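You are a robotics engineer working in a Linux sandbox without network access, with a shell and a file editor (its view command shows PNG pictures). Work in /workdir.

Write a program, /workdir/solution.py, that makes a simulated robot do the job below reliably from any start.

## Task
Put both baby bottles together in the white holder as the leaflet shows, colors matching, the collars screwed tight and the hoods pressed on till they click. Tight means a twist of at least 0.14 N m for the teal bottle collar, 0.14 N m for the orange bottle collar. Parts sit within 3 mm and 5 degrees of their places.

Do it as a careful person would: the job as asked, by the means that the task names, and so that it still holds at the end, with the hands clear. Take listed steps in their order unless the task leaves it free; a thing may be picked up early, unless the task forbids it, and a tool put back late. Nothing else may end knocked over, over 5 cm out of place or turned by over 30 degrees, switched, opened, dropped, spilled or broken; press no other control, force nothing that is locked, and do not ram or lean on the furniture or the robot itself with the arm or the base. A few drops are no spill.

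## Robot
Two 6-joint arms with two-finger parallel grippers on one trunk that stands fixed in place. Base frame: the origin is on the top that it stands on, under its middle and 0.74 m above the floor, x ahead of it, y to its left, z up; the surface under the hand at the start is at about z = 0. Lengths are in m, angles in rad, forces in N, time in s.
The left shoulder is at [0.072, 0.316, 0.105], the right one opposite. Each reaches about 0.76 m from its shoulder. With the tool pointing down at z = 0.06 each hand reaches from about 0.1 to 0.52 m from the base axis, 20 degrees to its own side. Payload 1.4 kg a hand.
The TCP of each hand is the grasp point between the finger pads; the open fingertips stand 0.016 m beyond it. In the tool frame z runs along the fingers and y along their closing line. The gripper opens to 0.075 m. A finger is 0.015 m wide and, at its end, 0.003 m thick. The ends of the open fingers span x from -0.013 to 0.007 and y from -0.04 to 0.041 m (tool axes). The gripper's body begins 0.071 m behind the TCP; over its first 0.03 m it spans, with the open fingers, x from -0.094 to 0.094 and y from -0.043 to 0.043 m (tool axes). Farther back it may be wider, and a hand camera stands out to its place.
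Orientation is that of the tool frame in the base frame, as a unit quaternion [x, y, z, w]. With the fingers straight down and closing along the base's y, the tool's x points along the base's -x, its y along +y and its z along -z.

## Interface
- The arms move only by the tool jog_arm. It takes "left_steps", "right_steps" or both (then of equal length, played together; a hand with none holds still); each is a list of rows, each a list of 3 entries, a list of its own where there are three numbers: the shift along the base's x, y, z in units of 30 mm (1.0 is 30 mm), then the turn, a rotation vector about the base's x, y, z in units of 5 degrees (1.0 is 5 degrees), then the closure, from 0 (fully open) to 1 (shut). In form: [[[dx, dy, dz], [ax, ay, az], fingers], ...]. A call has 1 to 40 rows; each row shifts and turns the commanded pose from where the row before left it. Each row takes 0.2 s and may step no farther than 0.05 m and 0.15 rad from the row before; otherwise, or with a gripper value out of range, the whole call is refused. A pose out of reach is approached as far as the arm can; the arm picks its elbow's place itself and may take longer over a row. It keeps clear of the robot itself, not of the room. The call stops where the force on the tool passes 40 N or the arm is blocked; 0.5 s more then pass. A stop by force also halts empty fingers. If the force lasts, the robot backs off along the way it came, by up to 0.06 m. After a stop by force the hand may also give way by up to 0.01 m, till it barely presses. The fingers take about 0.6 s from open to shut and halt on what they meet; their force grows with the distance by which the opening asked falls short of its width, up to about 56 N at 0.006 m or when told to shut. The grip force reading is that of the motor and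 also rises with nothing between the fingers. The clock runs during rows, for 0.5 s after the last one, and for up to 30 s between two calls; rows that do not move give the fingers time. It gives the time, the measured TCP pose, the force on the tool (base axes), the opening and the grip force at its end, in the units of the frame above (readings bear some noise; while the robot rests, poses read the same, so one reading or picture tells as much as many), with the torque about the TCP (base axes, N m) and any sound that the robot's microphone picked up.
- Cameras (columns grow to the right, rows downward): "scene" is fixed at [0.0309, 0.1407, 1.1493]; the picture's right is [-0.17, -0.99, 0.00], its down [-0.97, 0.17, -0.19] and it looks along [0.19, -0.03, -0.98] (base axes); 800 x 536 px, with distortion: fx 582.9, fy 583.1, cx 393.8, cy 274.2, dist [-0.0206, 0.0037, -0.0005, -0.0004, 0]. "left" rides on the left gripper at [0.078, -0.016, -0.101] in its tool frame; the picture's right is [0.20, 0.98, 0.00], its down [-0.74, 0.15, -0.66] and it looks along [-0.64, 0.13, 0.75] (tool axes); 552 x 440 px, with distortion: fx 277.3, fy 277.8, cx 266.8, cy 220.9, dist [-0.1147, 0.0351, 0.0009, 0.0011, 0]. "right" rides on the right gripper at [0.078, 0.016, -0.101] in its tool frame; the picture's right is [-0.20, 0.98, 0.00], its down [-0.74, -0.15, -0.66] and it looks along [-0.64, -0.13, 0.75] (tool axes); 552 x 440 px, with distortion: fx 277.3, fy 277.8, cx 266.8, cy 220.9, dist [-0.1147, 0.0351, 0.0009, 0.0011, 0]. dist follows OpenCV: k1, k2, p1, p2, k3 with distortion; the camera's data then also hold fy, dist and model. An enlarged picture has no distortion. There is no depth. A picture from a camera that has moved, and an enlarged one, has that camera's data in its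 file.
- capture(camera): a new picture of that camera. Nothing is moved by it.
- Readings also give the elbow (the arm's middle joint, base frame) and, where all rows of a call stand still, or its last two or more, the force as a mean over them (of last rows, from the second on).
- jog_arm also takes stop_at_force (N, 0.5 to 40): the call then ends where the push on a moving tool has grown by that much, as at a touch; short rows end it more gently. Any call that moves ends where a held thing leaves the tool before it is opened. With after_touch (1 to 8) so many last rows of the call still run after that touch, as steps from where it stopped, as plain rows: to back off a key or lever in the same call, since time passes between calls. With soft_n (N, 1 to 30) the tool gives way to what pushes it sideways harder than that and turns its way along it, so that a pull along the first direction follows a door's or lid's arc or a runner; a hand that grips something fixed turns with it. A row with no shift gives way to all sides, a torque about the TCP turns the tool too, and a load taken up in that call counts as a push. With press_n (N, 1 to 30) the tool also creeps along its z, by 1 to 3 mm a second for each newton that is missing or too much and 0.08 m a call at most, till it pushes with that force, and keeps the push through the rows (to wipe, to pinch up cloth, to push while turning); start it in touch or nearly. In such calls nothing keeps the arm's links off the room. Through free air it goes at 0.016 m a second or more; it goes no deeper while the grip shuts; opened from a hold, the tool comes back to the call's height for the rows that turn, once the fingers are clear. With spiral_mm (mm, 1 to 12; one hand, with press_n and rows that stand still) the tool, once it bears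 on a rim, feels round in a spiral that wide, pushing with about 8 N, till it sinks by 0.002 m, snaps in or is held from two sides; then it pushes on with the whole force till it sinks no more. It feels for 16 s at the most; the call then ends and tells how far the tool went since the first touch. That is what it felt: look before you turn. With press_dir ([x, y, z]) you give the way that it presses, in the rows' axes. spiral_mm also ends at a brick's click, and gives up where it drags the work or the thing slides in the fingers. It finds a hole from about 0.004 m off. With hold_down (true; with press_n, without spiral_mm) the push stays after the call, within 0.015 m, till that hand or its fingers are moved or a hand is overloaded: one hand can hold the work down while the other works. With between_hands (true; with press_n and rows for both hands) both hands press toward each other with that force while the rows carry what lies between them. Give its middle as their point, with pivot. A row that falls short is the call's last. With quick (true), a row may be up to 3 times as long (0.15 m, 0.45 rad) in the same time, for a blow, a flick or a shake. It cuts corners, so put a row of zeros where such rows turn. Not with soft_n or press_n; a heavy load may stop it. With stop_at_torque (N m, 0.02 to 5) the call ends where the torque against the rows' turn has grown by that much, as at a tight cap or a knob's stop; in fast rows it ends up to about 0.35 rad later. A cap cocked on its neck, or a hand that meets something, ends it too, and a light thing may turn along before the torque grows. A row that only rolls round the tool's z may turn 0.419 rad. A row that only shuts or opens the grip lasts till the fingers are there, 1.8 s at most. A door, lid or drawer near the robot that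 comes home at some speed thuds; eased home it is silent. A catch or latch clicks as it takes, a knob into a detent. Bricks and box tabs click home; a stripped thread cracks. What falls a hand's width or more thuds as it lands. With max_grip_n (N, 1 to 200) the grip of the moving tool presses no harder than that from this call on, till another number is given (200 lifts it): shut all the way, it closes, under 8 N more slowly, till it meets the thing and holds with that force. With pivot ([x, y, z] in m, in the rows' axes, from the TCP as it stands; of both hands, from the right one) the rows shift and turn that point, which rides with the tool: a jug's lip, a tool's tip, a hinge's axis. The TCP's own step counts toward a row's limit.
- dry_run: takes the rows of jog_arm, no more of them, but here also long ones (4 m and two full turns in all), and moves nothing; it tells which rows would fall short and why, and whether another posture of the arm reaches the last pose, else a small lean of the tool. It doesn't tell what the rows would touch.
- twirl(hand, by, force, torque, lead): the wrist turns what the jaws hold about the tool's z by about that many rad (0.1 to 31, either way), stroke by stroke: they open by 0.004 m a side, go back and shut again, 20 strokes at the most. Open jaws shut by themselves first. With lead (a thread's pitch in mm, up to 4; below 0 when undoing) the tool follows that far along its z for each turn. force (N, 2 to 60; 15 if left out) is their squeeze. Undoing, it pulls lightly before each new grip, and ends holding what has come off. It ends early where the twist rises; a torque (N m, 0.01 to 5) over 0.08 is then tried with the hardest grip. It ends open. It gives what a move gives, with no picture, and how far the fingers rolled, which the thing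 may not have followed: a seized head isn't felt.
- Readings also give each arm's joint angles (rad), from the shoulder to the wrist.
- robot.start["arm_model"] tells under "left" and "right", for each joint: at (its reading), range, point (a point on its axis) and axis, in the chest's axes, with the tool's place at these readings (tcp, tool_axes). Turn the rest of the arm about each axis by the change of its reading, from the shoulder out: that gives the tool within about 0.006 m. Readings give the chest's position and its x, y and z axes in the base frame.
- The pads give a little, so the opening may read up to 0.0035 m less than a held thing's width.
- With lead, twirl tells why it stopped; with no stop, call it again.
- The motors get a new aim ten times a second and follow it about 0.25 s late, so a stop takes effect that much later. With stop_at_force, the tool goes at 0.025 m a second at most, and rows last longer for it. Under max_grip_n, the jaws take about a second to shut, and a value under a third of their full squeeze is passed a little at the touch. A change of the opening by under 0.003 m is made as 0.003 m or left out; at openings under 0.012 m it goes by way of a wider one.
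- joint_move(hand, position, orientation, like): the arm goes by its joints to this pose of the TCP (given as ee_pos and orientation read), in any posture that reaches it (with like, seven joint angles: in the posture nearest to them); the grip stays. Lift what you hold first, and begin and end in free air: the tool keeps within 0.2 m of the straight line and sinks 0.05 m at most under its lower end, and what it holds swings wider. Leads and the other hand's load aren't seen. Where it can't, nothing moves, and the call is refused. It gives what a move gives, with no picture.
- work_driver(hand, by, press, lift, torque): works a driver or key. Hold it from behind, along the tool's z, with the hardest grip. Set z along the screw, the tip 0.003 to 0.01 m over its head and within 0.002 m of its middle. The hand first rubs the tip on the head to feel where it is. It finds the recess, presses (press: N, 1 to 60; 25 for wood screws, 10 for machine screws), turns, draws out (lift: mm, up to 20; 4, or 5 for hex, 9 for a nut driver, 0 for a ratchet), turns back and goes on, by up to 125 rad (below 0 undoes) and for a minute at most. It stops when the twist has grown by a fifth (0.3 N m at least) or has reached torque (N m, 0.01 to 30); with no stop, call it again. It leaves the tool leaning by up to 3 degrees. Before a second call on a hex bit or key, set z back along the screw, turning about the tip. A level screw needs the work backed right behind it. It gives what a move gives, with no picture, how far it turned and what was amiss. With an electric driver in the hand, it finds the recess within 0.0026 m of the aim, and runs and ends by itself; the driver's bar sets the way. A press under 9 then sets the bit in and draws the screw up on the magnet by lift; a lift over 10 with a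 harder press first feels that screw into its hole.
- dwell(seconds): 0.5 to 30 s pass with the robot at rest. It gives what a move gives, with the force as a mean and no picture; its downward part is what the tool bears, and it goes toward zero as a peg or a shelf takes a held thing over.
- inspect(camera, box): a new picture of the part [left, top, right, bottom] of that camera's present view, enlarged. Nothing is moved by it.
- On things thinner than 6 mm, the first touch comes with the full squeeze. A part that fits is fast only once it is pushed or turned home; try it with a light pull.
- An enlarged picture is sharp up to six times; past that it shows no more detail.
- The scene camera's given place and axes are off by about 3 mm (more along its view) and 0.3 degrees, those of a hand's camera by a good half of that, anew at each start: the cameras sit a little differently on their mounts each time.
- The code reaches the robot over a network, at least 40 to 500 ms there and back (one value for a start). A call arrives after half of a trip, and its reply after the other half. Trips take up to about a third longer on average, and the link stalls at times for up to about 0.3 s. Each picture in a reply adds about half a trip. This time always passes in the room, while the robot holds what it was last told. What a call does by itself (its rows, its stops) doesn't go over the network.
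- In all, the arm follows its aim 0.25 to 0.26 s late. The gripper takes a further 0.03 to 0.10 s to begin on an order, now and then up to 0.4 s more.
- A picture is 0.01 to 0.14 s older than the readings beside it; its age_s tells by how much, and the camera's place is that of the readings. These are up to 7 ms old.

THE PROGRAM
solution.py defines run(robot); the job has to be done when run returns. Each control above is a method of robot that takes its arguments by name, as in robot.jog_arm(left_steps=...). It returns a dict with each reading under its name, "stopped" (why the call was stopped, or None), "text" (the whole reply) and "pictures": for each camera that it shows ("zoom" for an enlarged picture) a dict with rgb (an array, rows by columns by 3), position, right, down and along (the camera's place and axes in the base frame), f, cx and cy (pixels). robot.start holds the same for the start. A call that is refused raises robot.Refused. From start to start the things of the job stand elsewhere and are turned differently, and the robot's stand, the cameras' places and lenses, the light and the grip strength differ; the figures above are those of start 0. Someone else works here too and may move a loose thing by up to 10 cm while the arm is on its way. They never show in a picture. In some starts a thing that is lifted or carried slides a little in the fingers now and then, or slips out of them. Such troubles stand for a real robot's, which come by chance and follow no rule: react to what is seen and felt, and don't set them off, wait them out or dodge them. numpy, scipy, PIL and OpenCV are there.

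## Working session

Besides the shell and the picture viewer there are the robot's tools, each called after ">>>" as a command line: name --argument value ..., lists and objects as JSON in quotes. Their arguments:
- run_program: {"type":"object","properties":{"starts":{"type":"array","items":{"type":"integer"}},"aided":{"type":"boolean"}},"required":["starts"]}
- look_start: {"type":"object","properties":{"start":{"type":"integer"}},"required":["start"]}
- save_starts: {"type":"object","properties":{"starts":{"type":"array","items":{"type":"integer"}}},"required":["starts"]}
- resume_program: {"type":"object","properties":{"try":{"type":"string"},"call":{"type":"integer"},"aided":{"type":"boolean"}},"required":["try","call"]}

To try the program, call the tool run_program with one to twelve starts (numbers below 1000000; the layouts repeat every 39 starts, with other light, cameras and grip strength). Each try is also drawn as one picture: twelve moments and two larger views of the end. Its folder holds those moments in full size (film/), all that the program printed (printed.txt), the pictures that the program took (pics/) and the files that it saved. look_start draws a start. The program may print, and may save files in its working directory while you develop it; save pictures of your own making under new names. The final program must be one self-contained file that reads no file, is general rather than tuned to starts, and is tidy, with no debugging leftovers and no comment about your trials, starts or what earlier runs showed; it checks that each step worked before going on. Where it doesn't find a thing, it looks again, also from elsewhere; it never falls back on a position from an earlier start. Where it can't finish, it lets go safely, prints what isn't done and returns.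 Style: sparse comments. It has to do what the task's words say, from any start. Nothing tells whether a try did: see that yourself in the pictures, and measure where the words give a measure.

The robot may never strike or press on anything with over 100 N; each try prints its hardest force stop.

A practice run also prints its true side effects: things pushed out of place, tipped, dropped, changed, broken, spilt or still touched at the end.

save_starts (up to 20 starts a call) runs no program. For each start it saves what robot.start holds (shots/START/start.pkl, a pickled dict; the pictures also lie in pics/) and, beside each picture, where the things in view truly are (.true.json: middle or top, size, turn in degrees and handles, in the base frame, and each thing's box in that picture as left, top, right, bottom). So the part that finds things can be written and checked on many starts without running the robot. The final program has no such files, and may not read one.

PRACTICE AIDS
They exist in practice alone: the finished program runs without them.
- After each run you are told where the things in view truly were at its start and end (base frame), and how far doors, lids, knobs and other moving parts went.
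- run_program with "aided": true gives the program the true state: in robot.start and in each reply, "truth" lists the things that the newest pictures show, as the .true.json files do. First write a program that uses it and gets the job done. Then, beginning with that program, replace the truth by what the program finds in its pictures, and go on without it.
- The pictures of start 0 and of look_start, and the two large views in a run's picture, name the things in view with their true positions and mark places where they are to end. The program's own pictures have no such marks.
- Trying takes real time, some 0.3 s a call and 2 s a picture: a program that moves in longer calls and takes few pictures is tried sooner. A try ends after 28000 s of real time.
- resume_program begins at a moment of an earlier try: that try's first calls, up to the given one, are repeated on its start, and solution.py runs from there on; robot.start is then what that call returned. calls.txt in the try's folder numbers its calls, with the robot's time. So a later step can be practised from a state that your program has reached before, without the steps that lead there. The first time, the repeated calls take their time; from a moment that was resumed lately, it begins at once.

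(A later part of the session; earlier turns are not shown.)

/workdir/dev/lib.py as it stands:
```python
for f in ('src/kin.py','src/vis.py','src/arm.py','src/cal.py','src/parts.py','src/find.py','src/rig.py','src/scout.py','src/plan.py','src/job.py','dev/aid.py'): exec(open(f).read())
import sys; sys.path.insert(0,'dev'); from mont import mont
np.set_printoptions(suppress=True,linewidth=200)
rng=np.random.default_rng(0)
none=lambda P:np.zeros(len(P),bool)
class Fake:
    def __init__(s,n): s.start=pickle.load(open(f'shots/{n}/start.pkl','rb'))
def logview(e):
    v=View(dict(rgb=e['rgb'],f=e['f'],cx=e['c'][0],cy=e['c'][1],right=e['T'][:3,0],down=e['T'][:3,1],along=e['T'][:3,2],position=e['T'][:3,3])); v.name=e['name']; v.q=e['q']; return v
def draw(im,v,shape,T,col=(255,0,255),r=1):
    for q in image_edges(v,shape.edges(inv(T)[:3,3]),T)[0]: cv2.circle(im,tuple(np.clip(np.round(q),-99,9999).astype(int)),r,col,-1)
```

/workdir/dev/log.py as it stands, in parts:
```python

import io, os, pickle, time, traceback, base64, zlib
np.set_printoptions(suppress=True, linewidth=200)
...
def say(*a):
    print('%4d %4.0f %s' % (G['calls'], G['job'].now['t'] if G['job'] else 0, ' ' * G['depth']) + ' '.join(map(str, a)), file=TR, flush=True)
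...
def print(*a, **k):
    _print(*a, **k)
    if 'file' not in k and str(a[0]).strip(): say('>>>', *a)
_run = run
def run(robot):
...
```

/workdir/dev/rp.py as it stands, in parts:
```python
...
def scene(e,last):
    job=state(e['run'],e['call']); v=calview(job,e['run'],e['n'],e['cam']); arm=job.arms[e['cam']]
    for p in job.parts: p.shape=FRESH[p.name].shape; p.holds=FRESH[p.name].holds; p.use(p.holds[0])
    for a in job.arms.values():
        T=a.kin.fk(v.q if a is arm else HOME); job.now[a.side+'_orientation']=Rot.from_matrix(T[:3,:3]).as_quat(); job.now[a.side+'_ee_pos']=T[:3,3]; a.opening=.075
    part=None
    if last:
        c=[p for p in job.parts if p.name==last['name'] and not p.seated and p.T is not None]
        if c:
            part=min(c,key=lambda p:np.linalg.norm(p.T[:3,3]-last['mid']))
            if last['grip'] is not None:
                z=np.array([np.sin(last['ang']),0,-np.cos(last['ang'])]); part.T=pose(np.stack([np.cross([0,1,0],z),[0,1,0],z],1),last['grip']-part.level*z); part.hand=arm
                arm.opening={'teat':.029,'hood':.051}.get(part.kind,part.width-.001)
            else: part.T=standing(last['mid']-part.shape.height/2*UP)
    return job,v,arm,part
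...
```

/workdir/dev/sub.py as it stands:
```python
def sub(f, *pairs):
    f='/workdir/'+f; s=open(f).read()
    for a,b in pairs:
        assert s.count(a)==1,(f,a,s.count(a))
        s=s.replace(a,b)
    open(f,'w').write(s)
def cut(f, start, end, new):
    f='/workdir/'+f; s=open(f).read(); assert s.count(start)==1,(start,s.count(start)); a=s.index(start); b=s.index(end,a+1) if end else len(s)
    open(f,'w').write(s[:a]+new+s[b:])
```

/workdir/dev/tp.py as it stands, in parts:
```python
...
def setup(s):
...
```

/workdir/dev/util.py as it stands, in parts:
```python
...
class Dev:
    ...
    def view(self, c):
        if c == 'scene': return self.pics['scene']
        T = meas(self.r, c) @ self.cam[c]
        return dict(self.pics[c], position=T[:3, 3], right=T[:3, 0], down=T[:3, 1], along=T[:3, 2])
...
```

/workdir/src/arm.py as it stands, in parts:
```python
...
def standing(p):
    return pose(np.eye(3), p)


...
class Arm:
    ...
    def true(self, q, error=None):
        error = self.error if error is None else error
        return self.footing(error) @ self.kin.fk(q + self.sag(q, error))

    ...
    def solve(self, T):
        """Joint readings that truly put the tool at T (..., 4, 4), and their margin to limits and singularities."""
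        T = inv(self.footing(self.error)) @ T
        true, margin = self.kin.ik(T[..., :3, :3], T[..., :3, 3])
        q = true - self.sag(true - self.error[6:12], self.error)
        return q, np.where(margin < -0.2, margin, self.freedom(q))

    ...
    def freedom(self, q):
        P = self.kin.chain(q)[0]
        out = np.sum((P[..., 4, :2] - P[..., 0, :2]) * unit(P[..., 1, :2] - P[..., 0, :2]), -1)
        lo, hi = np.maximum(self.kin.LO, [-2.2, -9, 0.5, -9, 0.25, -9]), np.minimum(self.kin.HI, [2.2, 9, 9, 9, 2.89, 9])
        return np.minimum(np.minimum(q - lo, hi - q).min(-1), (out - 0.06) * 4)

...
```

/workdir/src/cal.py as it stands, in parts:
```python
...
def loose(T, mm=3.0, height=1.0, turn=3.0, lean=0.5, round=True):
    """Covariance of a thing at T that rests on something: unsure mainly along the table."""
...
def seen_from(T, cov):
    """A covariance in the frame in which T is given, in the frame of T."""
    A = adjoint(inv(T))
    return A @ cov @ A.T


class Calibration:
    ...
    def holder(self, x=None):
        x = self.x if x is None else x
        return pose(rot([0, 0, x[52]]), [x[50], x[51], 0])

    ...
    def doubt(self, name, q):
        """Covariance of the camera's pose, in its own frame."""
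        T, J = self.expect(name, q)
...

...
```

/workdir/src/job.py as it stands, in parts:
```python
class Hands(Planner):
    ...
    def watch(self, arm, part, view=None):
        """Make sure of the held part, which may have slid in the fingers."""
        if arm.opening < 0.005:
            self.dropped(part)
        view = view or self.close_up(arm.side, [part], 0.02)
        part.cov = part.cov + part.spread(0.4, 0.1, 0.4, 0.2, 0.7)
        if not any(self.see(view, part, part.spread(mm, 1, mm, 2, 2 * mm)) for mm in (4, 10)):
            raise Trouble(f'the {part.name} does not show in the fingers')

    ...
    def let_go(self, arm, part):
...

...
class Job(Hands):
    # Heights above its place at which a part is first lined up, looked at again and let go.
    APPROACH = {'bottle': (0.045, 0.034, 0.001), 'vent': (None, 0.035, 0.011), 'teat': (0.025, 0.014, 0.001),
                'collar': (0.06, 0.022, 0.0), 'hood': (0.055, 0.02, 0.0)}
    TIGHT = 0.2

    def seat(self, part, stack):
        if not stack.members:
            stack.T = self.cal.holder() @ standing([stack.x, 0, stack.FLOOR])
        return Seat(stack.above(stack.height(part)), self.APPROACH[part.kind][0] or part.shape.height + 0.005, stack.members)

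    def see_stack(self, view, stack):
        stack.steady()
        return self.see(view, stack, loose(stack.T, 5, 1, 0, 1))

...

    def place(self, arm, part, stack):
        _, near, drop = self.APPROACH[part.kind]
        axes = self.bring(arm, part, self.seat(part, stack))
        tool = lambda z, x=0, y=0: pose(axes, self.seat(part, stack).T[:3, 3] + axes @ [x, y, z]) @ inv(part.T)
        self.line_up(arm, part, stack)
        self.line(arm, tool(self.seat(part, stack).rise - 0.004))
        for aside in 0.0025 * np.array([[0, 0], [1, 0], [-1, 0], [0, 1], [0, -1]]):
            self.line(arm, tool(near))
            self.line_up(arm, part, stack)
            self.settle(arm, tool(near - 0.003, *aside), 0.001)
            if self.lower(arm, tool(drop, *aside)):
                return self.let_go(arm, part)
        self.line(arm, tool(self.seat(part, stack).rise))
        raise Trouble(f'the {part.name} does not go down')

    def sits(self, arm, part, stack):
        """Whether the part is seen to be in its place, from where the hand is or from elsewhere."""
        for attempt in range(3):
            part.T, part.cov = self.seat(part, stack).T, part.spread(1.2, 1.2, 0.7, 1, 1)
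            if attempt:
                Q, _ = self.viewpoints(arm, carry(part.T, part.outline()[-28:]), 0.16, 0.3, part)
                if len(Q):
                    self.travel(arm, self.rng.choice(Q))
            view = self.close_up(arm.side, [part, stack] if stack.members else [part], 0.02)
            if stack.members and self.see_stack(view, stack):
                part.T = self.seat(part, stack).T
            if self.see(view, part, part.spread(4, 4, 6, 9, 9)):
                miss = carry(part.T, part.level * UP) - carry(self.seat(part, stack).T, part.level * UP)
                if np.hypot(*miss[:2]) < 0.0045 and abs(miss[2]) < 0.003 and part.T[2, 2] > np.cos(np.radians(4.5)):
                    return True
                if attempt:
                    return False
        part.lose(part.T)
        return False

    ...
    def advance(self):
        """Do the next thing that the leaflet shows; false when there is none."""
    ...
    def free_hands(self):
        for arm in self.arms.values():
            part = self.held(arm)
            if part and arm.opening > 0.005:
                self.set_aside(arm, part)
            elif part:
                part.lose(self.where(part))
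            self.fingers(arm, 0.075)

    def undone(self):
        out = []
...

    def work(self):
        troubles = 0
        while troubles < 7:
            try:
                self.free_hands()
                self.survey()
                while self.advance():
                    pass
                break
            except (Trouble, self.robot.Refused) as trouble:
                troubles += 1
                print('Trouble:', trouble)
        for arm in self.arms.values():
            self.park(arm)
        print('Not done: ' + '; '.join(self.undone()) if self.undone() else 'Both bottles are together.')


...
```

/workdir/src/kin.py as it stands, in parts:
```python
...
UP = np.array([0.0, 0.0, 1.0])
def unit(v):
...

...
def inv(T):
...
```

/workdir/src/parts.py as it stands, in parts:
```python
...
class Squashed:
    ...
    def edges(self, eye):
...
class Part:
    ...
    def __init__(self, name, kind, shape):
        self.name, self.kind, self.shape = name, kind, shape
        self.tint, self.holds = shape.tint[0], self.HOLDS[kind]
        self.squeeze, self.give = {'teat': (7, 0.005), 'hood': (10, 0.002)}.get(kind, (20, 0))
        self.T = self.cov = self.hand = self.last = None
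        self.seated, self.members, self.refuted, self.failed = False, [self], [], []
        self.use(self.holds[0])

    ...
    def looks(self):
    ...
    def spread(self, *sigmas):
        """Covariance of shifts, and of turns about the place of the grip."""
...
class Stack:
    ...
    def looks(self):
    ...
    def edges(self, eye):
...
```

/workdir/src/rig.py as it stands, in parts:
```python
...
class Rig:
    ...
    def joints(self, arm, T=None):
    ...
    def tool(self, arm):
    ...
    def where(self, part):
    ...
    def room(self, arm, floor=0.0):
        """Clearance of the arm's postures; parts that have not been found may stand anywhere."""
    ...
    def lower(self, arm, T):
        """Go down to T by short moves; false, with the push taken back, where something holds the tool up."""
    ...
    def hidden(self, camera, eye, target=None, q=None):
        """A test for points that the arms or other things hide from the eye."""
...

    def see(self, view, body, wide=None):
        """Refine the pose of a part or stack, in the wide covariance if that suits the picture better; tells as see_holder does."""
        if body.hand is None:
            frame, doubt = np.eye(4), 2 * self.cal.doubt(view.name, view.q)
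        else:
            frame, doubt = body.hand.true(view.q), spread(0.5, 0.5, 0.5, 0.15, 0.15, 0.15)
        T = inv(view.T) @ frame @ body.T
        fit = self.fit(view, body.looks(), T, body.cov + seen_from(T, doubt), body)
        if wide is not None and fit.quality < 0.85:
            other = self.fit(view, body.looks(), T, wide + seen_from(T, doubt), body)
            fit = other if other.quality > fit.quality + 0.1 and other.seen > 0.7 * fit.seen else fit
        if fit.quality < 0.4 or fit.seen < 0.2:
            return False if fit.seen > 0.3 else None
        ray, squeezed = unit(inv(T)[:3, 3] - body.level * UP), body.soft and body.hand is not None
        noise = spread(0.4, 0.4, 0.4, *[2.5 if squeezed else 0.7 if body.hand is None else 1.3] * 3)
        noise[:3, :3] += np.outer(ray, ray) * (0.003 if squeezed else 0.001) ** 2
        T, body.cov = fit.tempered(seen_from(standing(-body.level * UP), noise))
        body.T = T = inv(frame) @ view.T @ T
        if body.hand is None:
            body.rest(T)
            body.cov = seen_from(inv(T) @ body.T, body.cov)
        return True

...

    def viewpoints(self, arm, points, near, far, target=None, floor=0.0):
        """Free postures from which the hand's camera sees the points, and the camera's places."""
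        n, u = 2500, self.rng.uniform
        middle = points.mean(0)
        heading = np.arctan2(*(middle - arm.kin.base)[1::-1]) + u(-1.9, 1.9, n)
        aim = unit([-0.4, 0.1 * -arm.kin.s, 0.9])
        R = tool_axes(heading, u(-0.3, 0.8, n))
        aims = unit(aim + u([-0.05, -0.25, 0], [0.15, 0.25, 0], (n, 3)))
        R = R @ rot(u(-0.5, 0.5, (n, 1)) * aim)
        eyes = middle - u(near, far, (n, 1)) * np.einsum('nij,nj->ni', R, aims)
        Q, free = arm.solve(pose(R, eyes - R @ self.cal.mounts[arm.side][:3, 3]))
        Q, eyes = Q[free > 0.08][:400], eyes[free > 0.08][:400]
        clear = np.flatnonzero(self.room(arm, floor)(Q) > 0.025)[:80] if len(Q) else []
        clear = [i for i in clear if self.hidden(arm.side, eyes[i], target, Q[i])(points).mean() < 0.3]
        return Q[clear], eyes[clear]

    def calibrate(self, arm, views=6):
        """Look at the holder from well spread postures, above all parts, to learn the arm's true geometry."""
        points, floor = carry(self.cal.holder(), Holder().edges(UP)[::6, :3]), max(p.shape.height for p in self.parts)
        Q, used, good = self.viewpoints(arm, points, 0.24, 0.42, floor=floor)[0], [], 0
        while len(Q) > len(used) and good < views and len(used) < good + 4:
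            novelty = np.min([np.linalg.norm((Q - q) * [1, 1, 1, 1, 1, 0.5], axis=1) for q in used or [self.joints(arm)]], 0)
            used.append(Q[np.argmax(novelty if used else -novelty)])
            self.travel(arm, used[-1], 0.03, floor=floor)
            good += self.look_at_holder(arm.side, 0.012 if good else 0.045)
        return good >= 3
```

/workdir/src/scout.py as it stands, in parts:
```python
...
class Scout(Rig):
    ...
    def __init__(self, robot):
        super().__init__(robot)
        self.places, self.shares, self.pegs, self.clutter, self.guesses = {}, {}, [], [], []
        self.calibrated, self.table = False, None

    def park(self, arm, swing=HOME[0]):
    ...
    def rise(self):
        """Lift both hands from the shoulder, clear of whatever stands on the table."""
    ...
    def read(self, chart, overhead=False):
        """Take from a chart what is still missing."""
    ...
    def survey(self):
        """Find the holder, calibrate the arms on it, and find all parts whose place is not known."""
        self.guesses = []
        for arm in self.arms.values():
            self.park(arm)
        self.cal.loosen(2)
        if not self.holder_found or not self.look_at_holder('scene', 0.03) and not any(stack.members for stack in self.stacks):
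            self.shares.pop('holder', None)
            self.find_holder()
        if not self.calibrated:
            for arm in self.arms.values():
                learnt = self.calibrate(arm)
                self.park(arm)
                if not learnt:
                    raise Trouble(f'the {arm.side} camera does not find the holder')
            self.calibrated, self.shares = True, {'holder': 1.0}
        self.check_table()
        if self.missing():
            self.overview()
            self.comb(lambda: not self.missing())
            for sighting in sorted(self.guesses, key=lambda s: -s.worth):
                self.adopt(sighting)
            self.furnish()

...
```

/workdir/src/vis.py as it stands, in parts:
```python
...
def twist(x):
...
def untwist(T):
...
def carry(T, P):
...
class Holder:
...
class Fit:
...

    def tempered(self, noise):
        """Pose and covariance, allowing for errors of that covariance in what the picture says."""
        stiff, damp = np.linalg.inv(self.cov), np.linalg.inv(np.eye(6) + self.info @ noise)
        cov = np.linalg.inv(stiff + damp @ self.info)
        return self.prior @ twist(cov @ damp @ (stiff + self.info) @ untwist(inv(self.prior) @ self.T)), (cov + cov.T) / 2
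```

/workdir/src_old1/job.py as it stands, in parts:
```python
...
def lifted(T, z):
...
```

```bash
cd /workdir && python - <<'E'
exec(open('dev/sub.py').read())
cut('src/vis.py','    def tempered(self, noise):',None,'''    def tempered(self, prior, noise):
        """Log evidence, pose and covariance under another prior, allowing for errors of that covariance in what the picture says."""
        damp = np.linalg.inv(np.eye(6) + self.info @ noise)
        pull, info = damp @ (np.linalg.inv(self.cov) + self.info) @ untwist(inv(self.prior) @ self.T), damp @ self.info
        cov = np.linalg.solve(np.eye(6) + prior @ info, prior)
        evidence = (pull @ cov @ pull - np.linalg.slogdet(np.eye(6) + prior @ info)[1]) / 2
        return evidence, self.prior @ twist(cov @ pull), (cov + cov.T) / 2
''')
cut('src/rig.py','    def see(self, view, body, wide=None):','        body.T = T = inv(frame)','''    def see(self, view, body, wide, least=0.45):
        """Refine the pose of a part or stack, which may have moved within the wide covariance; tells as see_holder does."""
        if body.hand is None:
            frame, doubt, (depth, lean) = np.eye(4), 2 * self.cal.doubt(view.name, view.q), (0.001, 0.7)
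        else:
            frame, doubt, (depth, lean) = body.hand.true(view.q), spread(0.5, 0.5, 0.5, 0.15, 0.15, 0.15), body.vague
        T = inv(view.T) @ frame @ body.T
        near, wide = body.cov + seen_from(T, doubt), body.cov + wide + seen_from(T, doubt)
        fit = self.fit(view, body.looks(), T, near, body)
        if fit.quality < 0.9:
            other = self.fit(view, body.looks(), T, wide, body)
            if other.quality > max(fit.quality + 0.05, 0.35 + 0.015 * other.surprise) and other.seen > 0.7 * fit.seen:
                fit = other
        if fit.quality < least or fit.seen < 0.2:
            return False if fit.seen > 0.3 else None
        ray, noise = unit(inv(T)[:3, 3] - body.level * UP), spread(0.4, 0.4, 0.4, lean, lean, lean)
        noise[:3, :3] += np.outer(ray, ray) * depth ** 2
        stayed, moved = (fit.tempered(prior, seen_from(standing(-body.level * UP), noise)) for prior in (near, wide))
        _, T, body.cov = moved if moved[0] > stayed[0] + 1.5 else stayed
''')
cut('src/rig.py','    def viewpoints(','    def calibrate(','''    def viewpoints(self, arm, points, near, far, target=None, floor=0.0):
        """Free postures from which the hand's camera looks down on the points, and the camera's places."""
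        middle = points.mean(0)
        Q = self.rng.uniform([-1.3, -1.2, 0.6, -0.3, 0.6, -1.9], [1.3, 1.5, 2.7, 1.45, 2.54, 1.9], (60000, 6))
        Q[:, 0] += arm.kin.s * np.arctan2(*(middle - arm.kin.base)[1::-1])
        eyes = arm.true(Q) @ self.cal.mounts[arm.side]
        rays = middle - eyes[:, :3, 3]
        (u, v, w), length = np.einsum('nij,ni->jn', eyes[:, :3, :3], rays), np.linalg.norm(rays, axis=1)
        good = (abs(u) < 0.4 * w) & (abs(v + 0.27 * w) < 0.22 * w) & (length > near) & (length < far) & (rays[:, 2] < -0.5 * length)
        good &= (arm.freedom(Q) > 0.08) & ((eyes @ inv(self.cal.mounts[arm.side]))[:, 2, 2] < -0.3)
        Q, eyes = Q[good][:400], eyes[good, :3, 3][:400]
        clear = np.flatnonzero(self.room(arm, floor)(Q) > 0.025)[:80] if len(Q) else []
        clear = [i for i in clear if self.hidden(arm.side, eyes[i], target, Q[i])(points).mean() < 0.3]
        return Q[clear], eyes[clear]

''')
sub('src/parts.py',("        self.T = self.cov = self.hand = self.last = None\n","        self.vague = {'teat': (0.003, 2.5), 'hood': (0.003, 2.0), 'collar': (0.0012, 1.0)}.get(kind, (0.002, 1.0))\n        self.T = self.cov = self.hand = self.last = None\n"))
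E
cat dev/tp.py
```

```text
exec(open('dev/lib.py').read())
import json
TN = {'tall bottle': 'tall baby bottle', 'short bottle': 'short baby bottle', 'tall vent': 'long vent tube', 'short vent': 'short vent tube', 'teat': 'wide teat'}
tname=lambda n: TN.get(n) or n.replace(' ',' bottle ')
class Top:
    def bare(s,P): return (P[...,0]>0)&(P[...,0]<.62)&(abs(P[...,1])<.75)
def setup(s):
    f=f'/tmp/lay{s}.pkl'
    if not os.path.exists(f):
        exec(open('dev/td.py').read().split("if __name__")[0].split('\n',1)[1],globals())
        job,c=chart(s); job.read_furniture(c); th=truth_of(s)
        try:
            for cam in('left','right'): th+=[o for o in json.load(open(f'shots/{s}/pics/000_{cam}.true.json'))['things'] if not any(o['centre']==p['centre'] for p in th)]
        except Exception as e: print(e)
        pickle.dump((th,job.places,job.pegs),open(f,'wb'))
    th,places,pegs=pickle.load(open(f,'rb')); th=list(th)
    job=Job(Fake(s)); job.table=Top(); job.places,job.pegs=places,pegs
    for a in job.arms.values(): job.now[a.side+'_ee_pos']=a.kin.fk(HOME)[:3,3]; job.now[a.side+'_orientation']=Rot.from_matrix(a.kin.fk(HOME)[:3,:3]).as_quat()
    job.move_holder(truthT(next(o for o in th if o['name']=='bottle holder')))
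    for p in job.parts:
        o=next((o for o in th if o['name']==tname(p.name)),None)
        if o: th.remove(o); p.rest(truthT(o))
    job.clutter=[Block(pose(rot([0,0,np.radians(o['yaw'])]),o['centre']),np.array(o['size'])/2) for o in th if not any(k in o['name'] for k in('holder','stand','leaflet'))]
    job.furnish(); return job
def chain(job,p,seat):
    txt=p.kind[0]
    for _ in range(4):
        pl=job.plan(p,seat)
        if not pl.arm: return txt+'NONE'
        txt+='%s%d%s%s'%(pl.arm.side[0].upper(),round(np.degrees(pl.lean)),"'"*p.holds.index(pl.hold),'' if pl.score>.8 else '(%.2f)'%pl.score)
        if pl.relay is None: return txt
        p.rest(pl.relay); txt+='>'
    return txt+'LOOP'
import os
if __name__=='__main__':
 for s in map(int,sys.argv[1:]):
  job=setup(s); t0=time.time(); out=[]
  for step in range(5):
    for st in job.stacks:
        p=st.parts[step]; seat=job.seat(p,st)
        txt=chain(job,p,seat) if p.T is not None else p.kind[0]+'?'
        p.rest(seat.T); st.members[p]=st.height(p); st.steady()
        try:
            if step==3: a,l,h=job.sweep(st,p,st.above(st.height(p)-.009)); txt+='~%d'%(5*len(h)-5)
            if step==4: job.stiffest(st,p)
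        except Trouble: txt+='NOROOM'
        out.append(txt)
  print(s,' '.join(o if any(k in o for k in('(','>','N','?')) else '.'+o[o.find('~'):]*('~' in o) for o in out),'%.0fs'%(time.time()-t0),flush=True)
```

```bash
cd /workdir && python - <<'E'
exec(open('dev/sub.py').read())
sub('src/job.py',
("""        if not any(self.see(view, part, part.spread(mm, 1, mm, 2, 2 * mm)) for mm in (4, 10)):""",
"""        if not any(self.see(view, part, part.spread(mm, 0.7, mm, 1.5, 2 * mm), least) for mm, least in ((4, 0.6), (10, 0.45))):"""),
("return self.see(view, stack, loose(stack.T, 5, 1, 0, 1))","return self.see(view, stack, loose(stack.T, 4, 1, 0, 1), 0.33)"),
("""            if self.lower(arm, tool(drop, *aside)):
                return self.let_go(arm, part)
""","""            if self.lower(arm, tool(drop, *aside)):
                self.watch(arm, part)
                if self.agrees(part, lifted(self.seat(part, stack).T, drop), 0.005, 6):
                    return self.let_go(arm, part)
            part.cov = part.cov + part.spread(1.5, 0.3, 1.5, 0.7, 4)
"""),
("""    def place(self, arm, part, stack):""","""    def agrees(self, part, T, within, degrees):
        miss = carry(self.where(part), part.level * UP) - carry(T, part.level * UP)
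        return np.hypot(*miss[:2]) < within and abs(miss[2]) < 0.7 * within and self.where(part)[2, 2] > np.cos(np.radians(degrees))

    def place(self, arm, part, stack):"""),
("""            if self.see(view, part, part.spread(4, 4, 6, 9, 9)):
                miss = carry(part.T, part.level * UP) - carry(self.seat(part, stack).T, part.level * UP)
                if np.hypot(*miss[:2]) < 0.0045 and abs(miss[2]) < 0.003 and part.T[2, 2] > np.cos(np.radians(4.5)):
                    return True
""","""            if self.see(view, part, part.spread(4, 4, 5, 9, 9)):
                if self.agrees(part, self.seat(part, stack).T, 0.0045, 4.5):
                    return True
"""))
cut('src/job.py','    def work(self):',None,'''    def retire(self):
        for _ in range(3):
            try:
                self.free_hands()
                for arm in self.arms.values():
                    self.park(arm)
                return
            except Exception as trouble:
                print('Trouble:', trouble)

    def work(self):
        for _ in range(self.PATIENCE):
            try:
                self.free_hands()
                self.survey()
                while self.advance():
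                    pass
                break
            except Exception as trouble:
                print('Trouble:', trouble)
        self.retire()
        print('Not done: ' + '; '.join(self.undone()) if self.undone() else 'Both bottles are together.')


def run(robot):
    Job(robot).work()
''')
sub('src/job.py',("    TIGHT = 0.2\n","    TIGHT, PATIENCE = 0.2, 8\n"))
sub('src/scout.py',("        self.guesses = []\n        for arm in self.arms.values():\n            self.park(arm)\n","        self.guesses = []\n        if not self.risen:\n            self.rise()\n        for arm in self.arms.values():\n            self.park(arm)\n"),
("self.calibrated, self.table = False, None","self.risen, self.calibrated, self.table = False, False, None"),
("        for arm in self.arms.values():\n            q = self.joints(arm)\n            high","        self.risen = True\n        for arm in self.arms.values():\n            q = self.joints(arm)\n            high"))
sub('dev/log.py',("    if 'file' not in k and str(a[0]).strip(): say('>>>', *a)","    if 'file' not in k and str(a[0]).strip(): say('>>>', *a)\n    if 'file' not in k and sys.exc_info()[1] and not isinstance(sys.exc_info()[1], Trouble): say('>>>', traceback.format_exc()[-700:])"),
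("import io, os,","import sys, io, os,"))
E
cat > /tmp/t.py <<'E'
__name__='x'
exec(open('dev/tp.py').read())
for s in range(39):
    job=setup(s); pts=carry(job.cal.holder(),Holder().edges(UP)[::6,:3]); t=time.time()
    for p in job.parts: p.T=None
    n=[len(job.viewpoints(a,pts,0.22,0.45,floor=.146)[0]) for a in job.arms.values()]
    print(s,np.round(job.cal.holder()[:2,3]*1000),n,'%.1f'%(time.time()-t),end=' | ' if s%3<2 else '\n')
E
OMP_NUM_THREADS=1 python /tmp/t.py
```

```text
0 [385. 137.] [79, 71] 0.4 | 1 [ 199. -144.] [79, 6] 0.3 | 2 [ 247. -168.] [79, 12] 0.3
3 [ 220. -226.] [64, 3] 0.3 | 4 [ 183. -102.] [79, 10] 0.3 | 5 [180.  56.] [25, 72] 0.3
6 [ 213. -227.] [63, 3] 0.3 | 7 [217. 299.] [0, 28] 0.3 | 8 [ 301. -101.] [80, 60] 0.4
9 [302. 184.] [27, 71] 0.3 | 10 [230. 210.] [3, 66] 0.3 | 11 [234. 120.] [19, 79] 0.3
12 [309. 232.] [22, 44] 0.3 | 13 [255. -99.] [79, 42] 0.4 | 14 [297.  67.] [73, 79] 0.4
15 [ 303. -139.] [79, 45] 0.3 | 16 [149. -27.] [57, 29] 0.3 | 17 [277. 123.] [31, 78] 0.3
18 [320. -94.] [79, 72] 0.4 | 19 [386. 147.] [80, 64] 0.4 | 20 [ 294. -216.] [72, 19] 0.3
21 [ 280. -264.] [52, 9] 0.3 | 22 [294. 228.] [17, 49] 0.3 | 23 [240. -65.] [80, 50] 0.4
24 [206. -22.] [78, 49] 0.4 | 25 [360.  67.] [78, 78] 0.4 | 26 [315. 160.] [42, 75] 0.3
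27 [136.  83.] [11, 77] 0.3 | 28 [290.  75.] [62, 79] 0.4 | 29 [295.   0.] [80, 80] 0.4
30 [181.  -4.] [58, 51] 0.3 | 31 [ 356. -147.] [79, 71] 0.4 | 32 [171.  29.] [33, 63] 0.3
33 [ 281. -108.] [80, 49] 0.4 | 34 [217. -33.] [79, 49] 0.4 | 35 [ 320. -228.] [60, 34] 0.3
36 [332. -96.] [78, 79] 0.4 | 37 [283. 109.] [41, 78] 0.3 | 38 [285.  16.] [80, 80] 0.4
```

```bash
cd /workdir && cat > /tmp/t.py <<'E'
__name__='x'
exec(open('dev/tp.py').read())
for s,side in ((7,'left'),(6,'right'),(10,'left'),(1,'right'),(27,'left')):
    job=setup(s); points=carry(job.cal.holder(),Holder().edges(UP)[::6,:3]); arm=job.arms[side]; self=job
    for p in job.parts: p.T=None
    middle = points.mean(0)
    Q = self.rng.uniform([-1.8, -1.5, 0.6, -0.3, 0.35, -1.97], [1.8, 1.5, 2.95, 1.45, 2.8, 1.97], (100000, 6))
    Q[:, 0] += arm.kin.s * np.arctan2(*(middle - arm.kin.base)[1::-1])
    eyes = arm.true(Q) @ self.cal.mounts[arm.side]
    rays = middle - eyes[:, :3, 3]
    (u, v, w), length = np.einsum('nij,ni->jn', eyes[:, :3, :3], rays), np.linalg.norm(rays, axis=1)
    for U,V0,V1 in ((.4,-.49,-.05),(.65,-.55,.35)):
      good = (abs(u) < U * w) & (v>V0*w)&(v<V1*w) & (length > .2) & (length < .5) & (rays[:, 2] < -0.5 * length); n=[good.sum()]
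      good &= (arm.freedom(Q) > 0.08) ; n+=[good.sum()]; good&=((eyes @ inv(self.cal.mounts[arm.side]))[:, 2, 2] < -0.1); n+=[good.sum()]
      q,e=Q[good],eyes[good,:3,3]; c=self.room(arm,.146)(q)>.025; n+=[c.sum()]; q,e=q[c],e[c]
      h=np.array([self.hidden(arm.side, e[i], None, q[i])(points).mean()<.3 for i in range(len(q))],bool); n+=[h.sum()]
      print(s,side,np.array(n),np.round(q[h].min(0),1),np.round(q[h].max(0),1))
E
OMP_NUM_THREADS=1 python /tmp/t.py
```

```text
7 left [82 50 49  1  1] [ 0.3 -0.6  1.9  1.4  1.6  1. ] [ 0.3 -0.6  1.9  1.4  1.6  1. ]
7 left [657 416 412  49  24] [-1.  -0.8  1.3  1.2  0.6 -1.9] [ 1.  -0.   2.2  1.4  2.3  1.9]
6 right [119  68  67   4   4] [ 0.6 -0.6  1.7  1.3  1.6 -1.9] [ 1.3 -0.2  2.2  1.4  2.2  1.9]
6 right [753 455 452  59  26] [-0.5 -0.8  1.3  1.   0.7 -1.9] [ 1.4 -0.   2.2  1.4  2.3  1.9]
10 left [188 112 110   9   8] [-0.5 -0.8  1.7  1.3  0.9 -1.9] [ 1.4 -0.2  2.2  1.4  2.2  1.9]
10 left [958 600 593  81  41] [-0.8 -0.8  1.3  0.8  0.4 -1.9] [1.5 0.  2.2 1.4 2.3 1.9]
1 right [269 158 156  11  11] [-0.1 -0.8  1.7  1.2  0.9 -1.9] [ 1.8 -0.2  2.2  1.4  2.3  1.9]
1 right [1077  661  656   98   55] [-0.4 -0.8  1.3  0.8  0.4 -1.9] [1.8 0.3 2.2 1.4 2.3 1.9]
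27 left [322 184 182   8   8] [ 0.3 -0.8  1.8  1.2  0.9 -1.9] [ 2.1 -0.3  2.2  1.4  2.3  1.1]
27 left [1173  690  687  101   53] [-0.1 -0.9  1.2  0.8  0.4 -1.9] [2.1 0.3 2.3 1.4 2.7 1.9]
```

```bash
cd /workdir && python - <<'E'
exec(open('dev/sub.py').read())
cut('src/rig.py','        Q = self.rng.uniform([-1.3','        clear = [i for i in clear if','''        Q = self.rng.uniform([-1.8, -1.2, 0.6, -0.3, 0.5, -1.95], [1.8, 1.5, 2.6, 1.45, 2.64, 1.95], (100000, 6))
        Q[:, 0] += arm.kin.s * np.arctan2(*(middle - arm.kin.base)[1::-1])
        tools = arm.true(Q)
        eyes = tools @ self.cal.mounts[arm.side]
        rays = middle - eyes[:, :3, 3]
        (u, v, w), length = np.einsum('nij,ni->jn', eyes[:, :3, :3], unit(rays)), np.linalg.norm(rays, axis=1)
        good = (abs(u) < 0.65 * w) & (abs(v + 0.1 * w) < 0.45 * w) & (length > near) & (length < far) & (rays[:, 2] < -0.5 * length)
        good = np.flatnonzero(good & (arm.freedom(Q) > 0.08) & (tools[:, 2, 2] < -0.2))
        good = good[np.argsort(np.hypot(u, 1.5 * (v + 0.27))[good])][:800]
        Q, eyes = Q[good], eyes[good, :3, 3]
        clear = np.flatnonzero(self.room(arm, floor)(Q) > 0.025)[:80] if len(Q) else []
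''')
sub('src/rig.py',("self.viewpoints(arm, points, 0.24, 0.42, floor=floor)","self.viewpoints(arm, points, 0.22, 0.45, floor=floor)"))
E
cat > /tmp/t.py <<'E'
__name__='x'
exec(open('dev/tp.py').read())
for s in range(39):
    job=setup(s); pts=carry(job.cal.holder(),Holder().edges(UP)[::6,:3]); t=time.time()
    for p in job.parts: p.T=None
    n=[len(job.viewpoints(a,pts,0.22,0.45,floor=.146)[0]) for a in job.arms.values()]
    print(s,n,'%.1f'%(time.time()-t),end=' | ')
E
OMP_NUM_THREADS=1 python /tmp/t.py; sed -i 's/body.cov=body.spread(2,2,2,2,2); job.see(v,body)/X/' /tmp/t.py; sed -i 's/p.shape=FRESH\[p.name\].shape; p.holds=FRESH\[p.name\].holds;/p.__dict__.update({k:getattr(FRESH[p.name],k) for k in ("shape","holds","give","vague")});/' dev/rp.py; (python dev/rp.py 'collar|teat|hood' 026_start78 026_start86 > /tmp/a.txt 2>&1 & python dev/rp.py 'bottle|vent' 026_start78 026_start86 026_start83 > /tmp/b.txt 2>&1; wait); echo; grep -h '\] \[' /tmp/a.txt /tmp/b.txt | awk '{$4=$4; print}' | cut -c1-100 | awk 'NR%2==0'
```

```text
0 [80, 80] 0.6 | 1 [80, 72] 0.6 | 2 [80, 75] 0.6 | 3 [80, 43] 0.6 | 4 [80, 74] 0.6 | 5 [78, 80] 0.6 | 6 [80, 36] 0.6 | 7 [22, 77] 0.6 | 8 [80, 80] 0.6 | 9 [79, 80] 0.6 | 10 [55, 79] 0.7 | 11 [80, 80] 0.6 | 12 [78, 80] 0.6 | 13 [80, 79] 0.6 | 14 [80, 80] 0.6 | 15 [80, 80] 0.6 | 16 [80, 78] 0.6 | 17 [80, 80] 0.6 | 18 [80, 80] 0.6 | 19 [80, 80] 0.7 | 20 [80, 79] 0.7 | 21 [79, 77] 0.7 | 22 [78, 80] 0.7 | 23 [80, 80] 0.7 | 24 [80, 80] 0.7 | 25 [80, 80] 0.7 | 26 [80, 80] 0.7 | 27 [68, 80] 0.7 | 28 [80, 80] 0.7 | 29 [80, 80] 0.6 | 30 [80, 80] 0.6 | 31 [80, 80] 0.6 | 32 [79, 80] 0.6 | 33 [80, 80] 0.6 | 34 [80, 79] 0.6 | 35 [80, 79] 0.5 | 36 [80, 80] 0.6 | 37 [80, 80] 0.6 | 38 [80, 80] 0.6 | 
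78 86 teat True q 0.74 was 0.67 [-5. 1. -1.] was [-5. 0. -1.] [-1.1 0. 7.1]
78 91 teat True q 0.69 was 0.81 [-3. 2. -1.] was [-3. 1. -1.] [-0.4 0.1 8.4]
78 93 teat True q 0.77 was 0.82 [-4. 2. -1.] was [-4. 2. -0.] [-0.3 -0.1 8.8]
78 99 orange collar True q 0.80 was 0.43 [-2. 3. -1.] was [-2. 3. -0.] [-1.6 0.3 7.5]
78 119 orange collar True q 0.83 was 0.42 [-3. 4. -1.] was [-3. 4. -2.] [-0.1 0.1 7.5]
78 121 orange collar True q 0.94 was 0.57 [-3. 2. -1.] was [-2. 3. -2.] [0.1 0.2 7.3]
78 128 teal collar True q 0.90 was 0.50 [-3. 1. -1.] was [-4. -1. -0.] [-1. 0.2 7.6]
78 130 teal collar True q 0.80 was 0.54 [ 0. -0. -2.] was [ 3. -1. -4.] [-2.8 0.6 10.6]
78 138 teal collar True q 0.87 was 0.49 [-2. 2. -1.] was [-1. 1. -0.] [-0.6 0.2 6.5]
78 140 teal collar True q 0.85 was 0.50 [ 1. 3. -2.] was [ 4. 3. -3.] [-2.3 0.7 9.2]
78 148 teal collar True q 0.93 was 0.84 [-3. 2. -0.] was [-3. 2. 1.] [-1.1 0.4 6.6]
86 67 teat True q 0.64 was 0.70 [ 1. 5. -0.] was [ 2. 5. -1.] [ 2.7 -0.5 9.8]
86 69 teat True q 0.74 was 0.76 [-1. 8. 0.] was [-0. 8. -1.] [ 4.4 -0.4 6.4]
86 74 teat True q 0.88 was 0.85 [-1. 6. -0.] was [ 0. 6. -1.] [ 0.6 -0.2 8.7]
86 79 teal collar True q 0.94 was 0.53 [ 4. 8. -2.] was [ 4. 8. -2.] [ 0.7 -1.1 7. ]
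86 81 teal collar True q 0.94 was 0.66 [ 2. 5. -1.] was [ 2. 5. -1.] [ 0.6 -1.2 7.2]
86 88 orange collar True q 0.89 was 0.86 [ 3. 5. -1.] was [ 2. 6. -2.] [ 0.2 -1.2 6.3]
86 92 orange collar True q 0.94 was 0.57 [ 4. 6. -2.] was [ 4. 7. -2.] [ 0.4 -1.1 7.3]
86 99 orange hood True q 0.82 was 0.83 [ 1. 4. -0.] was [ 2. 5. -1.] [0.3 0.2 8.6]
86 101 orange hood True q 0.79 was 0.87 [ 1. 5. -1.] was [ 2. 5. -2.] [ 0.6 -0.3 8.6]
86 107 teal hood True q 0.91 was 0.90 [ 2. 5. -2.] was [ 1. 4. -1.] [-0. -1. 9.2]
78 28 short bottle True q 0.57 was 0.58 [-4. 1. -2.] was [-4. 2. -1.] [-1.3 -0. 2.1]
78 31 short bottle True q 0.72 was 0.74 [-4. 2. -1.] was [-3. 2. -0.] [-1.5 0.1 2.5]
78 37 tall bottle True q 0.62 was 0.64 [-2. 1. -1.] was [-2. 1. -1.] [-0.7 0.1 3.4]
78 41 tall bottle True q 0.53 was 0.53 [-1. 2. -2.] was [ 0. 1. -2.] [-1.9 0.2 2.9]
78 45 tall bottle True q 0.60 was 0.59 [-1. 1. -2.] was [-1. 0. -1.] [-3.3 0.3 2.5]
78 54 tall bottle True q 0.72 was 0.73 [-2. 2. -1.] was [-2. 1. -1.] [-0.8 0.2 3.6]
78 57 tall bottle True q 0.66 was 0.67 [-1. 3. -3.] was [-1. 2. -2.] [-1.2 0.4 4.7]
78 63 tall vent True q 0.73 was 0.73 [-5. 1. -1.] was [-5. 0. -2.] [-1.6 0.4 5.9]
78 67 tall vent True q 0.81 was 0.81 [ 2. 1. -0.] was [-1. 1. 0.] [-3.3 0.7 9.7]
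78 74 short vent True q 0.91 was 0.88 [-2. 0. -4.] was [-2. 1. -4.] [1.9 0.1 8. ]
78 78 short vent True q 0.88 was 0.87 [-4. 1. -3.] was [-5. 0. -4.] [-3.4 0.6 9.8]
78 81 short vent True q 0.75 was 0.79 [-2. 1. -1.] was [-2. 1. -0.] [-3.4 0.6 8.7]
83 47 short bottle True q 0.75 was 0.75 [-3. 4. -2.] was [-3. 4. -1.] [ 1.3 -0.1 2. ]
83 54 tall bottle True q 0.58 was 0.57 [-2. 4. -2.] was [-2. 3. -2.] [ 0.4 -0.2 2.5]
83 57 tall bottle True q 0.92 was 0.91 [-2. 2. -2.] was [-2. 3. -1.] [ 3.4 -0.1 7.1]
83 63 short vent True q 0.76 was 0.78 [-2. 4. 0.] was [-1. 4. 1.] [0.1 0.1 4.5]
83 67 short vent True q 0.72 was 0.75 [-2. 2. -2.] was [-1. 2. -2.] [-1.9 -0.5 5.5]
83 74 tall vent True q 0.91 was 0.93 [-3. 3. -2.] was [-2. 3. -2.] [-0.3 -0.3 4.6]
83 78 tall vent True q 0.97 was 0.97 [-4. 2. -3.] was [-4. 2. -2.] [ 0.4 -0.3 5.2]
83 82 tall vent True q 0.85 was 0.93 [-2. 7. 0.] was [-2. 5. -1.] [-0.7 -1.1 7.9]
86 33 short bottle True q 0.78 was 0.79 [ 3. 7. -1.] was [ 2. 7. -1.] [ 0.1 -0.8 2.8]
86 40 tall bottle True q 0.76 was 0.76 [ 1. 3. -2.] was [ 1. 3. -2.] [0.7 0.1 3.1]
86 43 tall bottle True q 0.79 was 0.80 [ 1. 4. -2.] was [ 2. 5. -2.] [0.9 0.1 3. ]
86 49 tall vent True q 0.79 was 0.78 [ 2. 3. -0.] was [ 3. 3. -1.] [0.6 0.3 7.4]
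86 56 short vent True q 0.90 was 0.90 [-1. 6. -0.] was [-1. 7. 0.] [ 0.4 -0.2 5.8]
86 60 short vent True q 0.84 was 0.85 [ 1. 5. -4.] was [ 1. 6. -4.] [ 0.8 -1.1 6.8]
86 63 short vent True q 0.74 was 0.76 [ 3. 6. -1.] was [ 2. 5. -1.] [ 0.6 -1.1 6.6]
```

```bash
cd /workdir && ./mk dev/log.py
```

```text
(no output)
```

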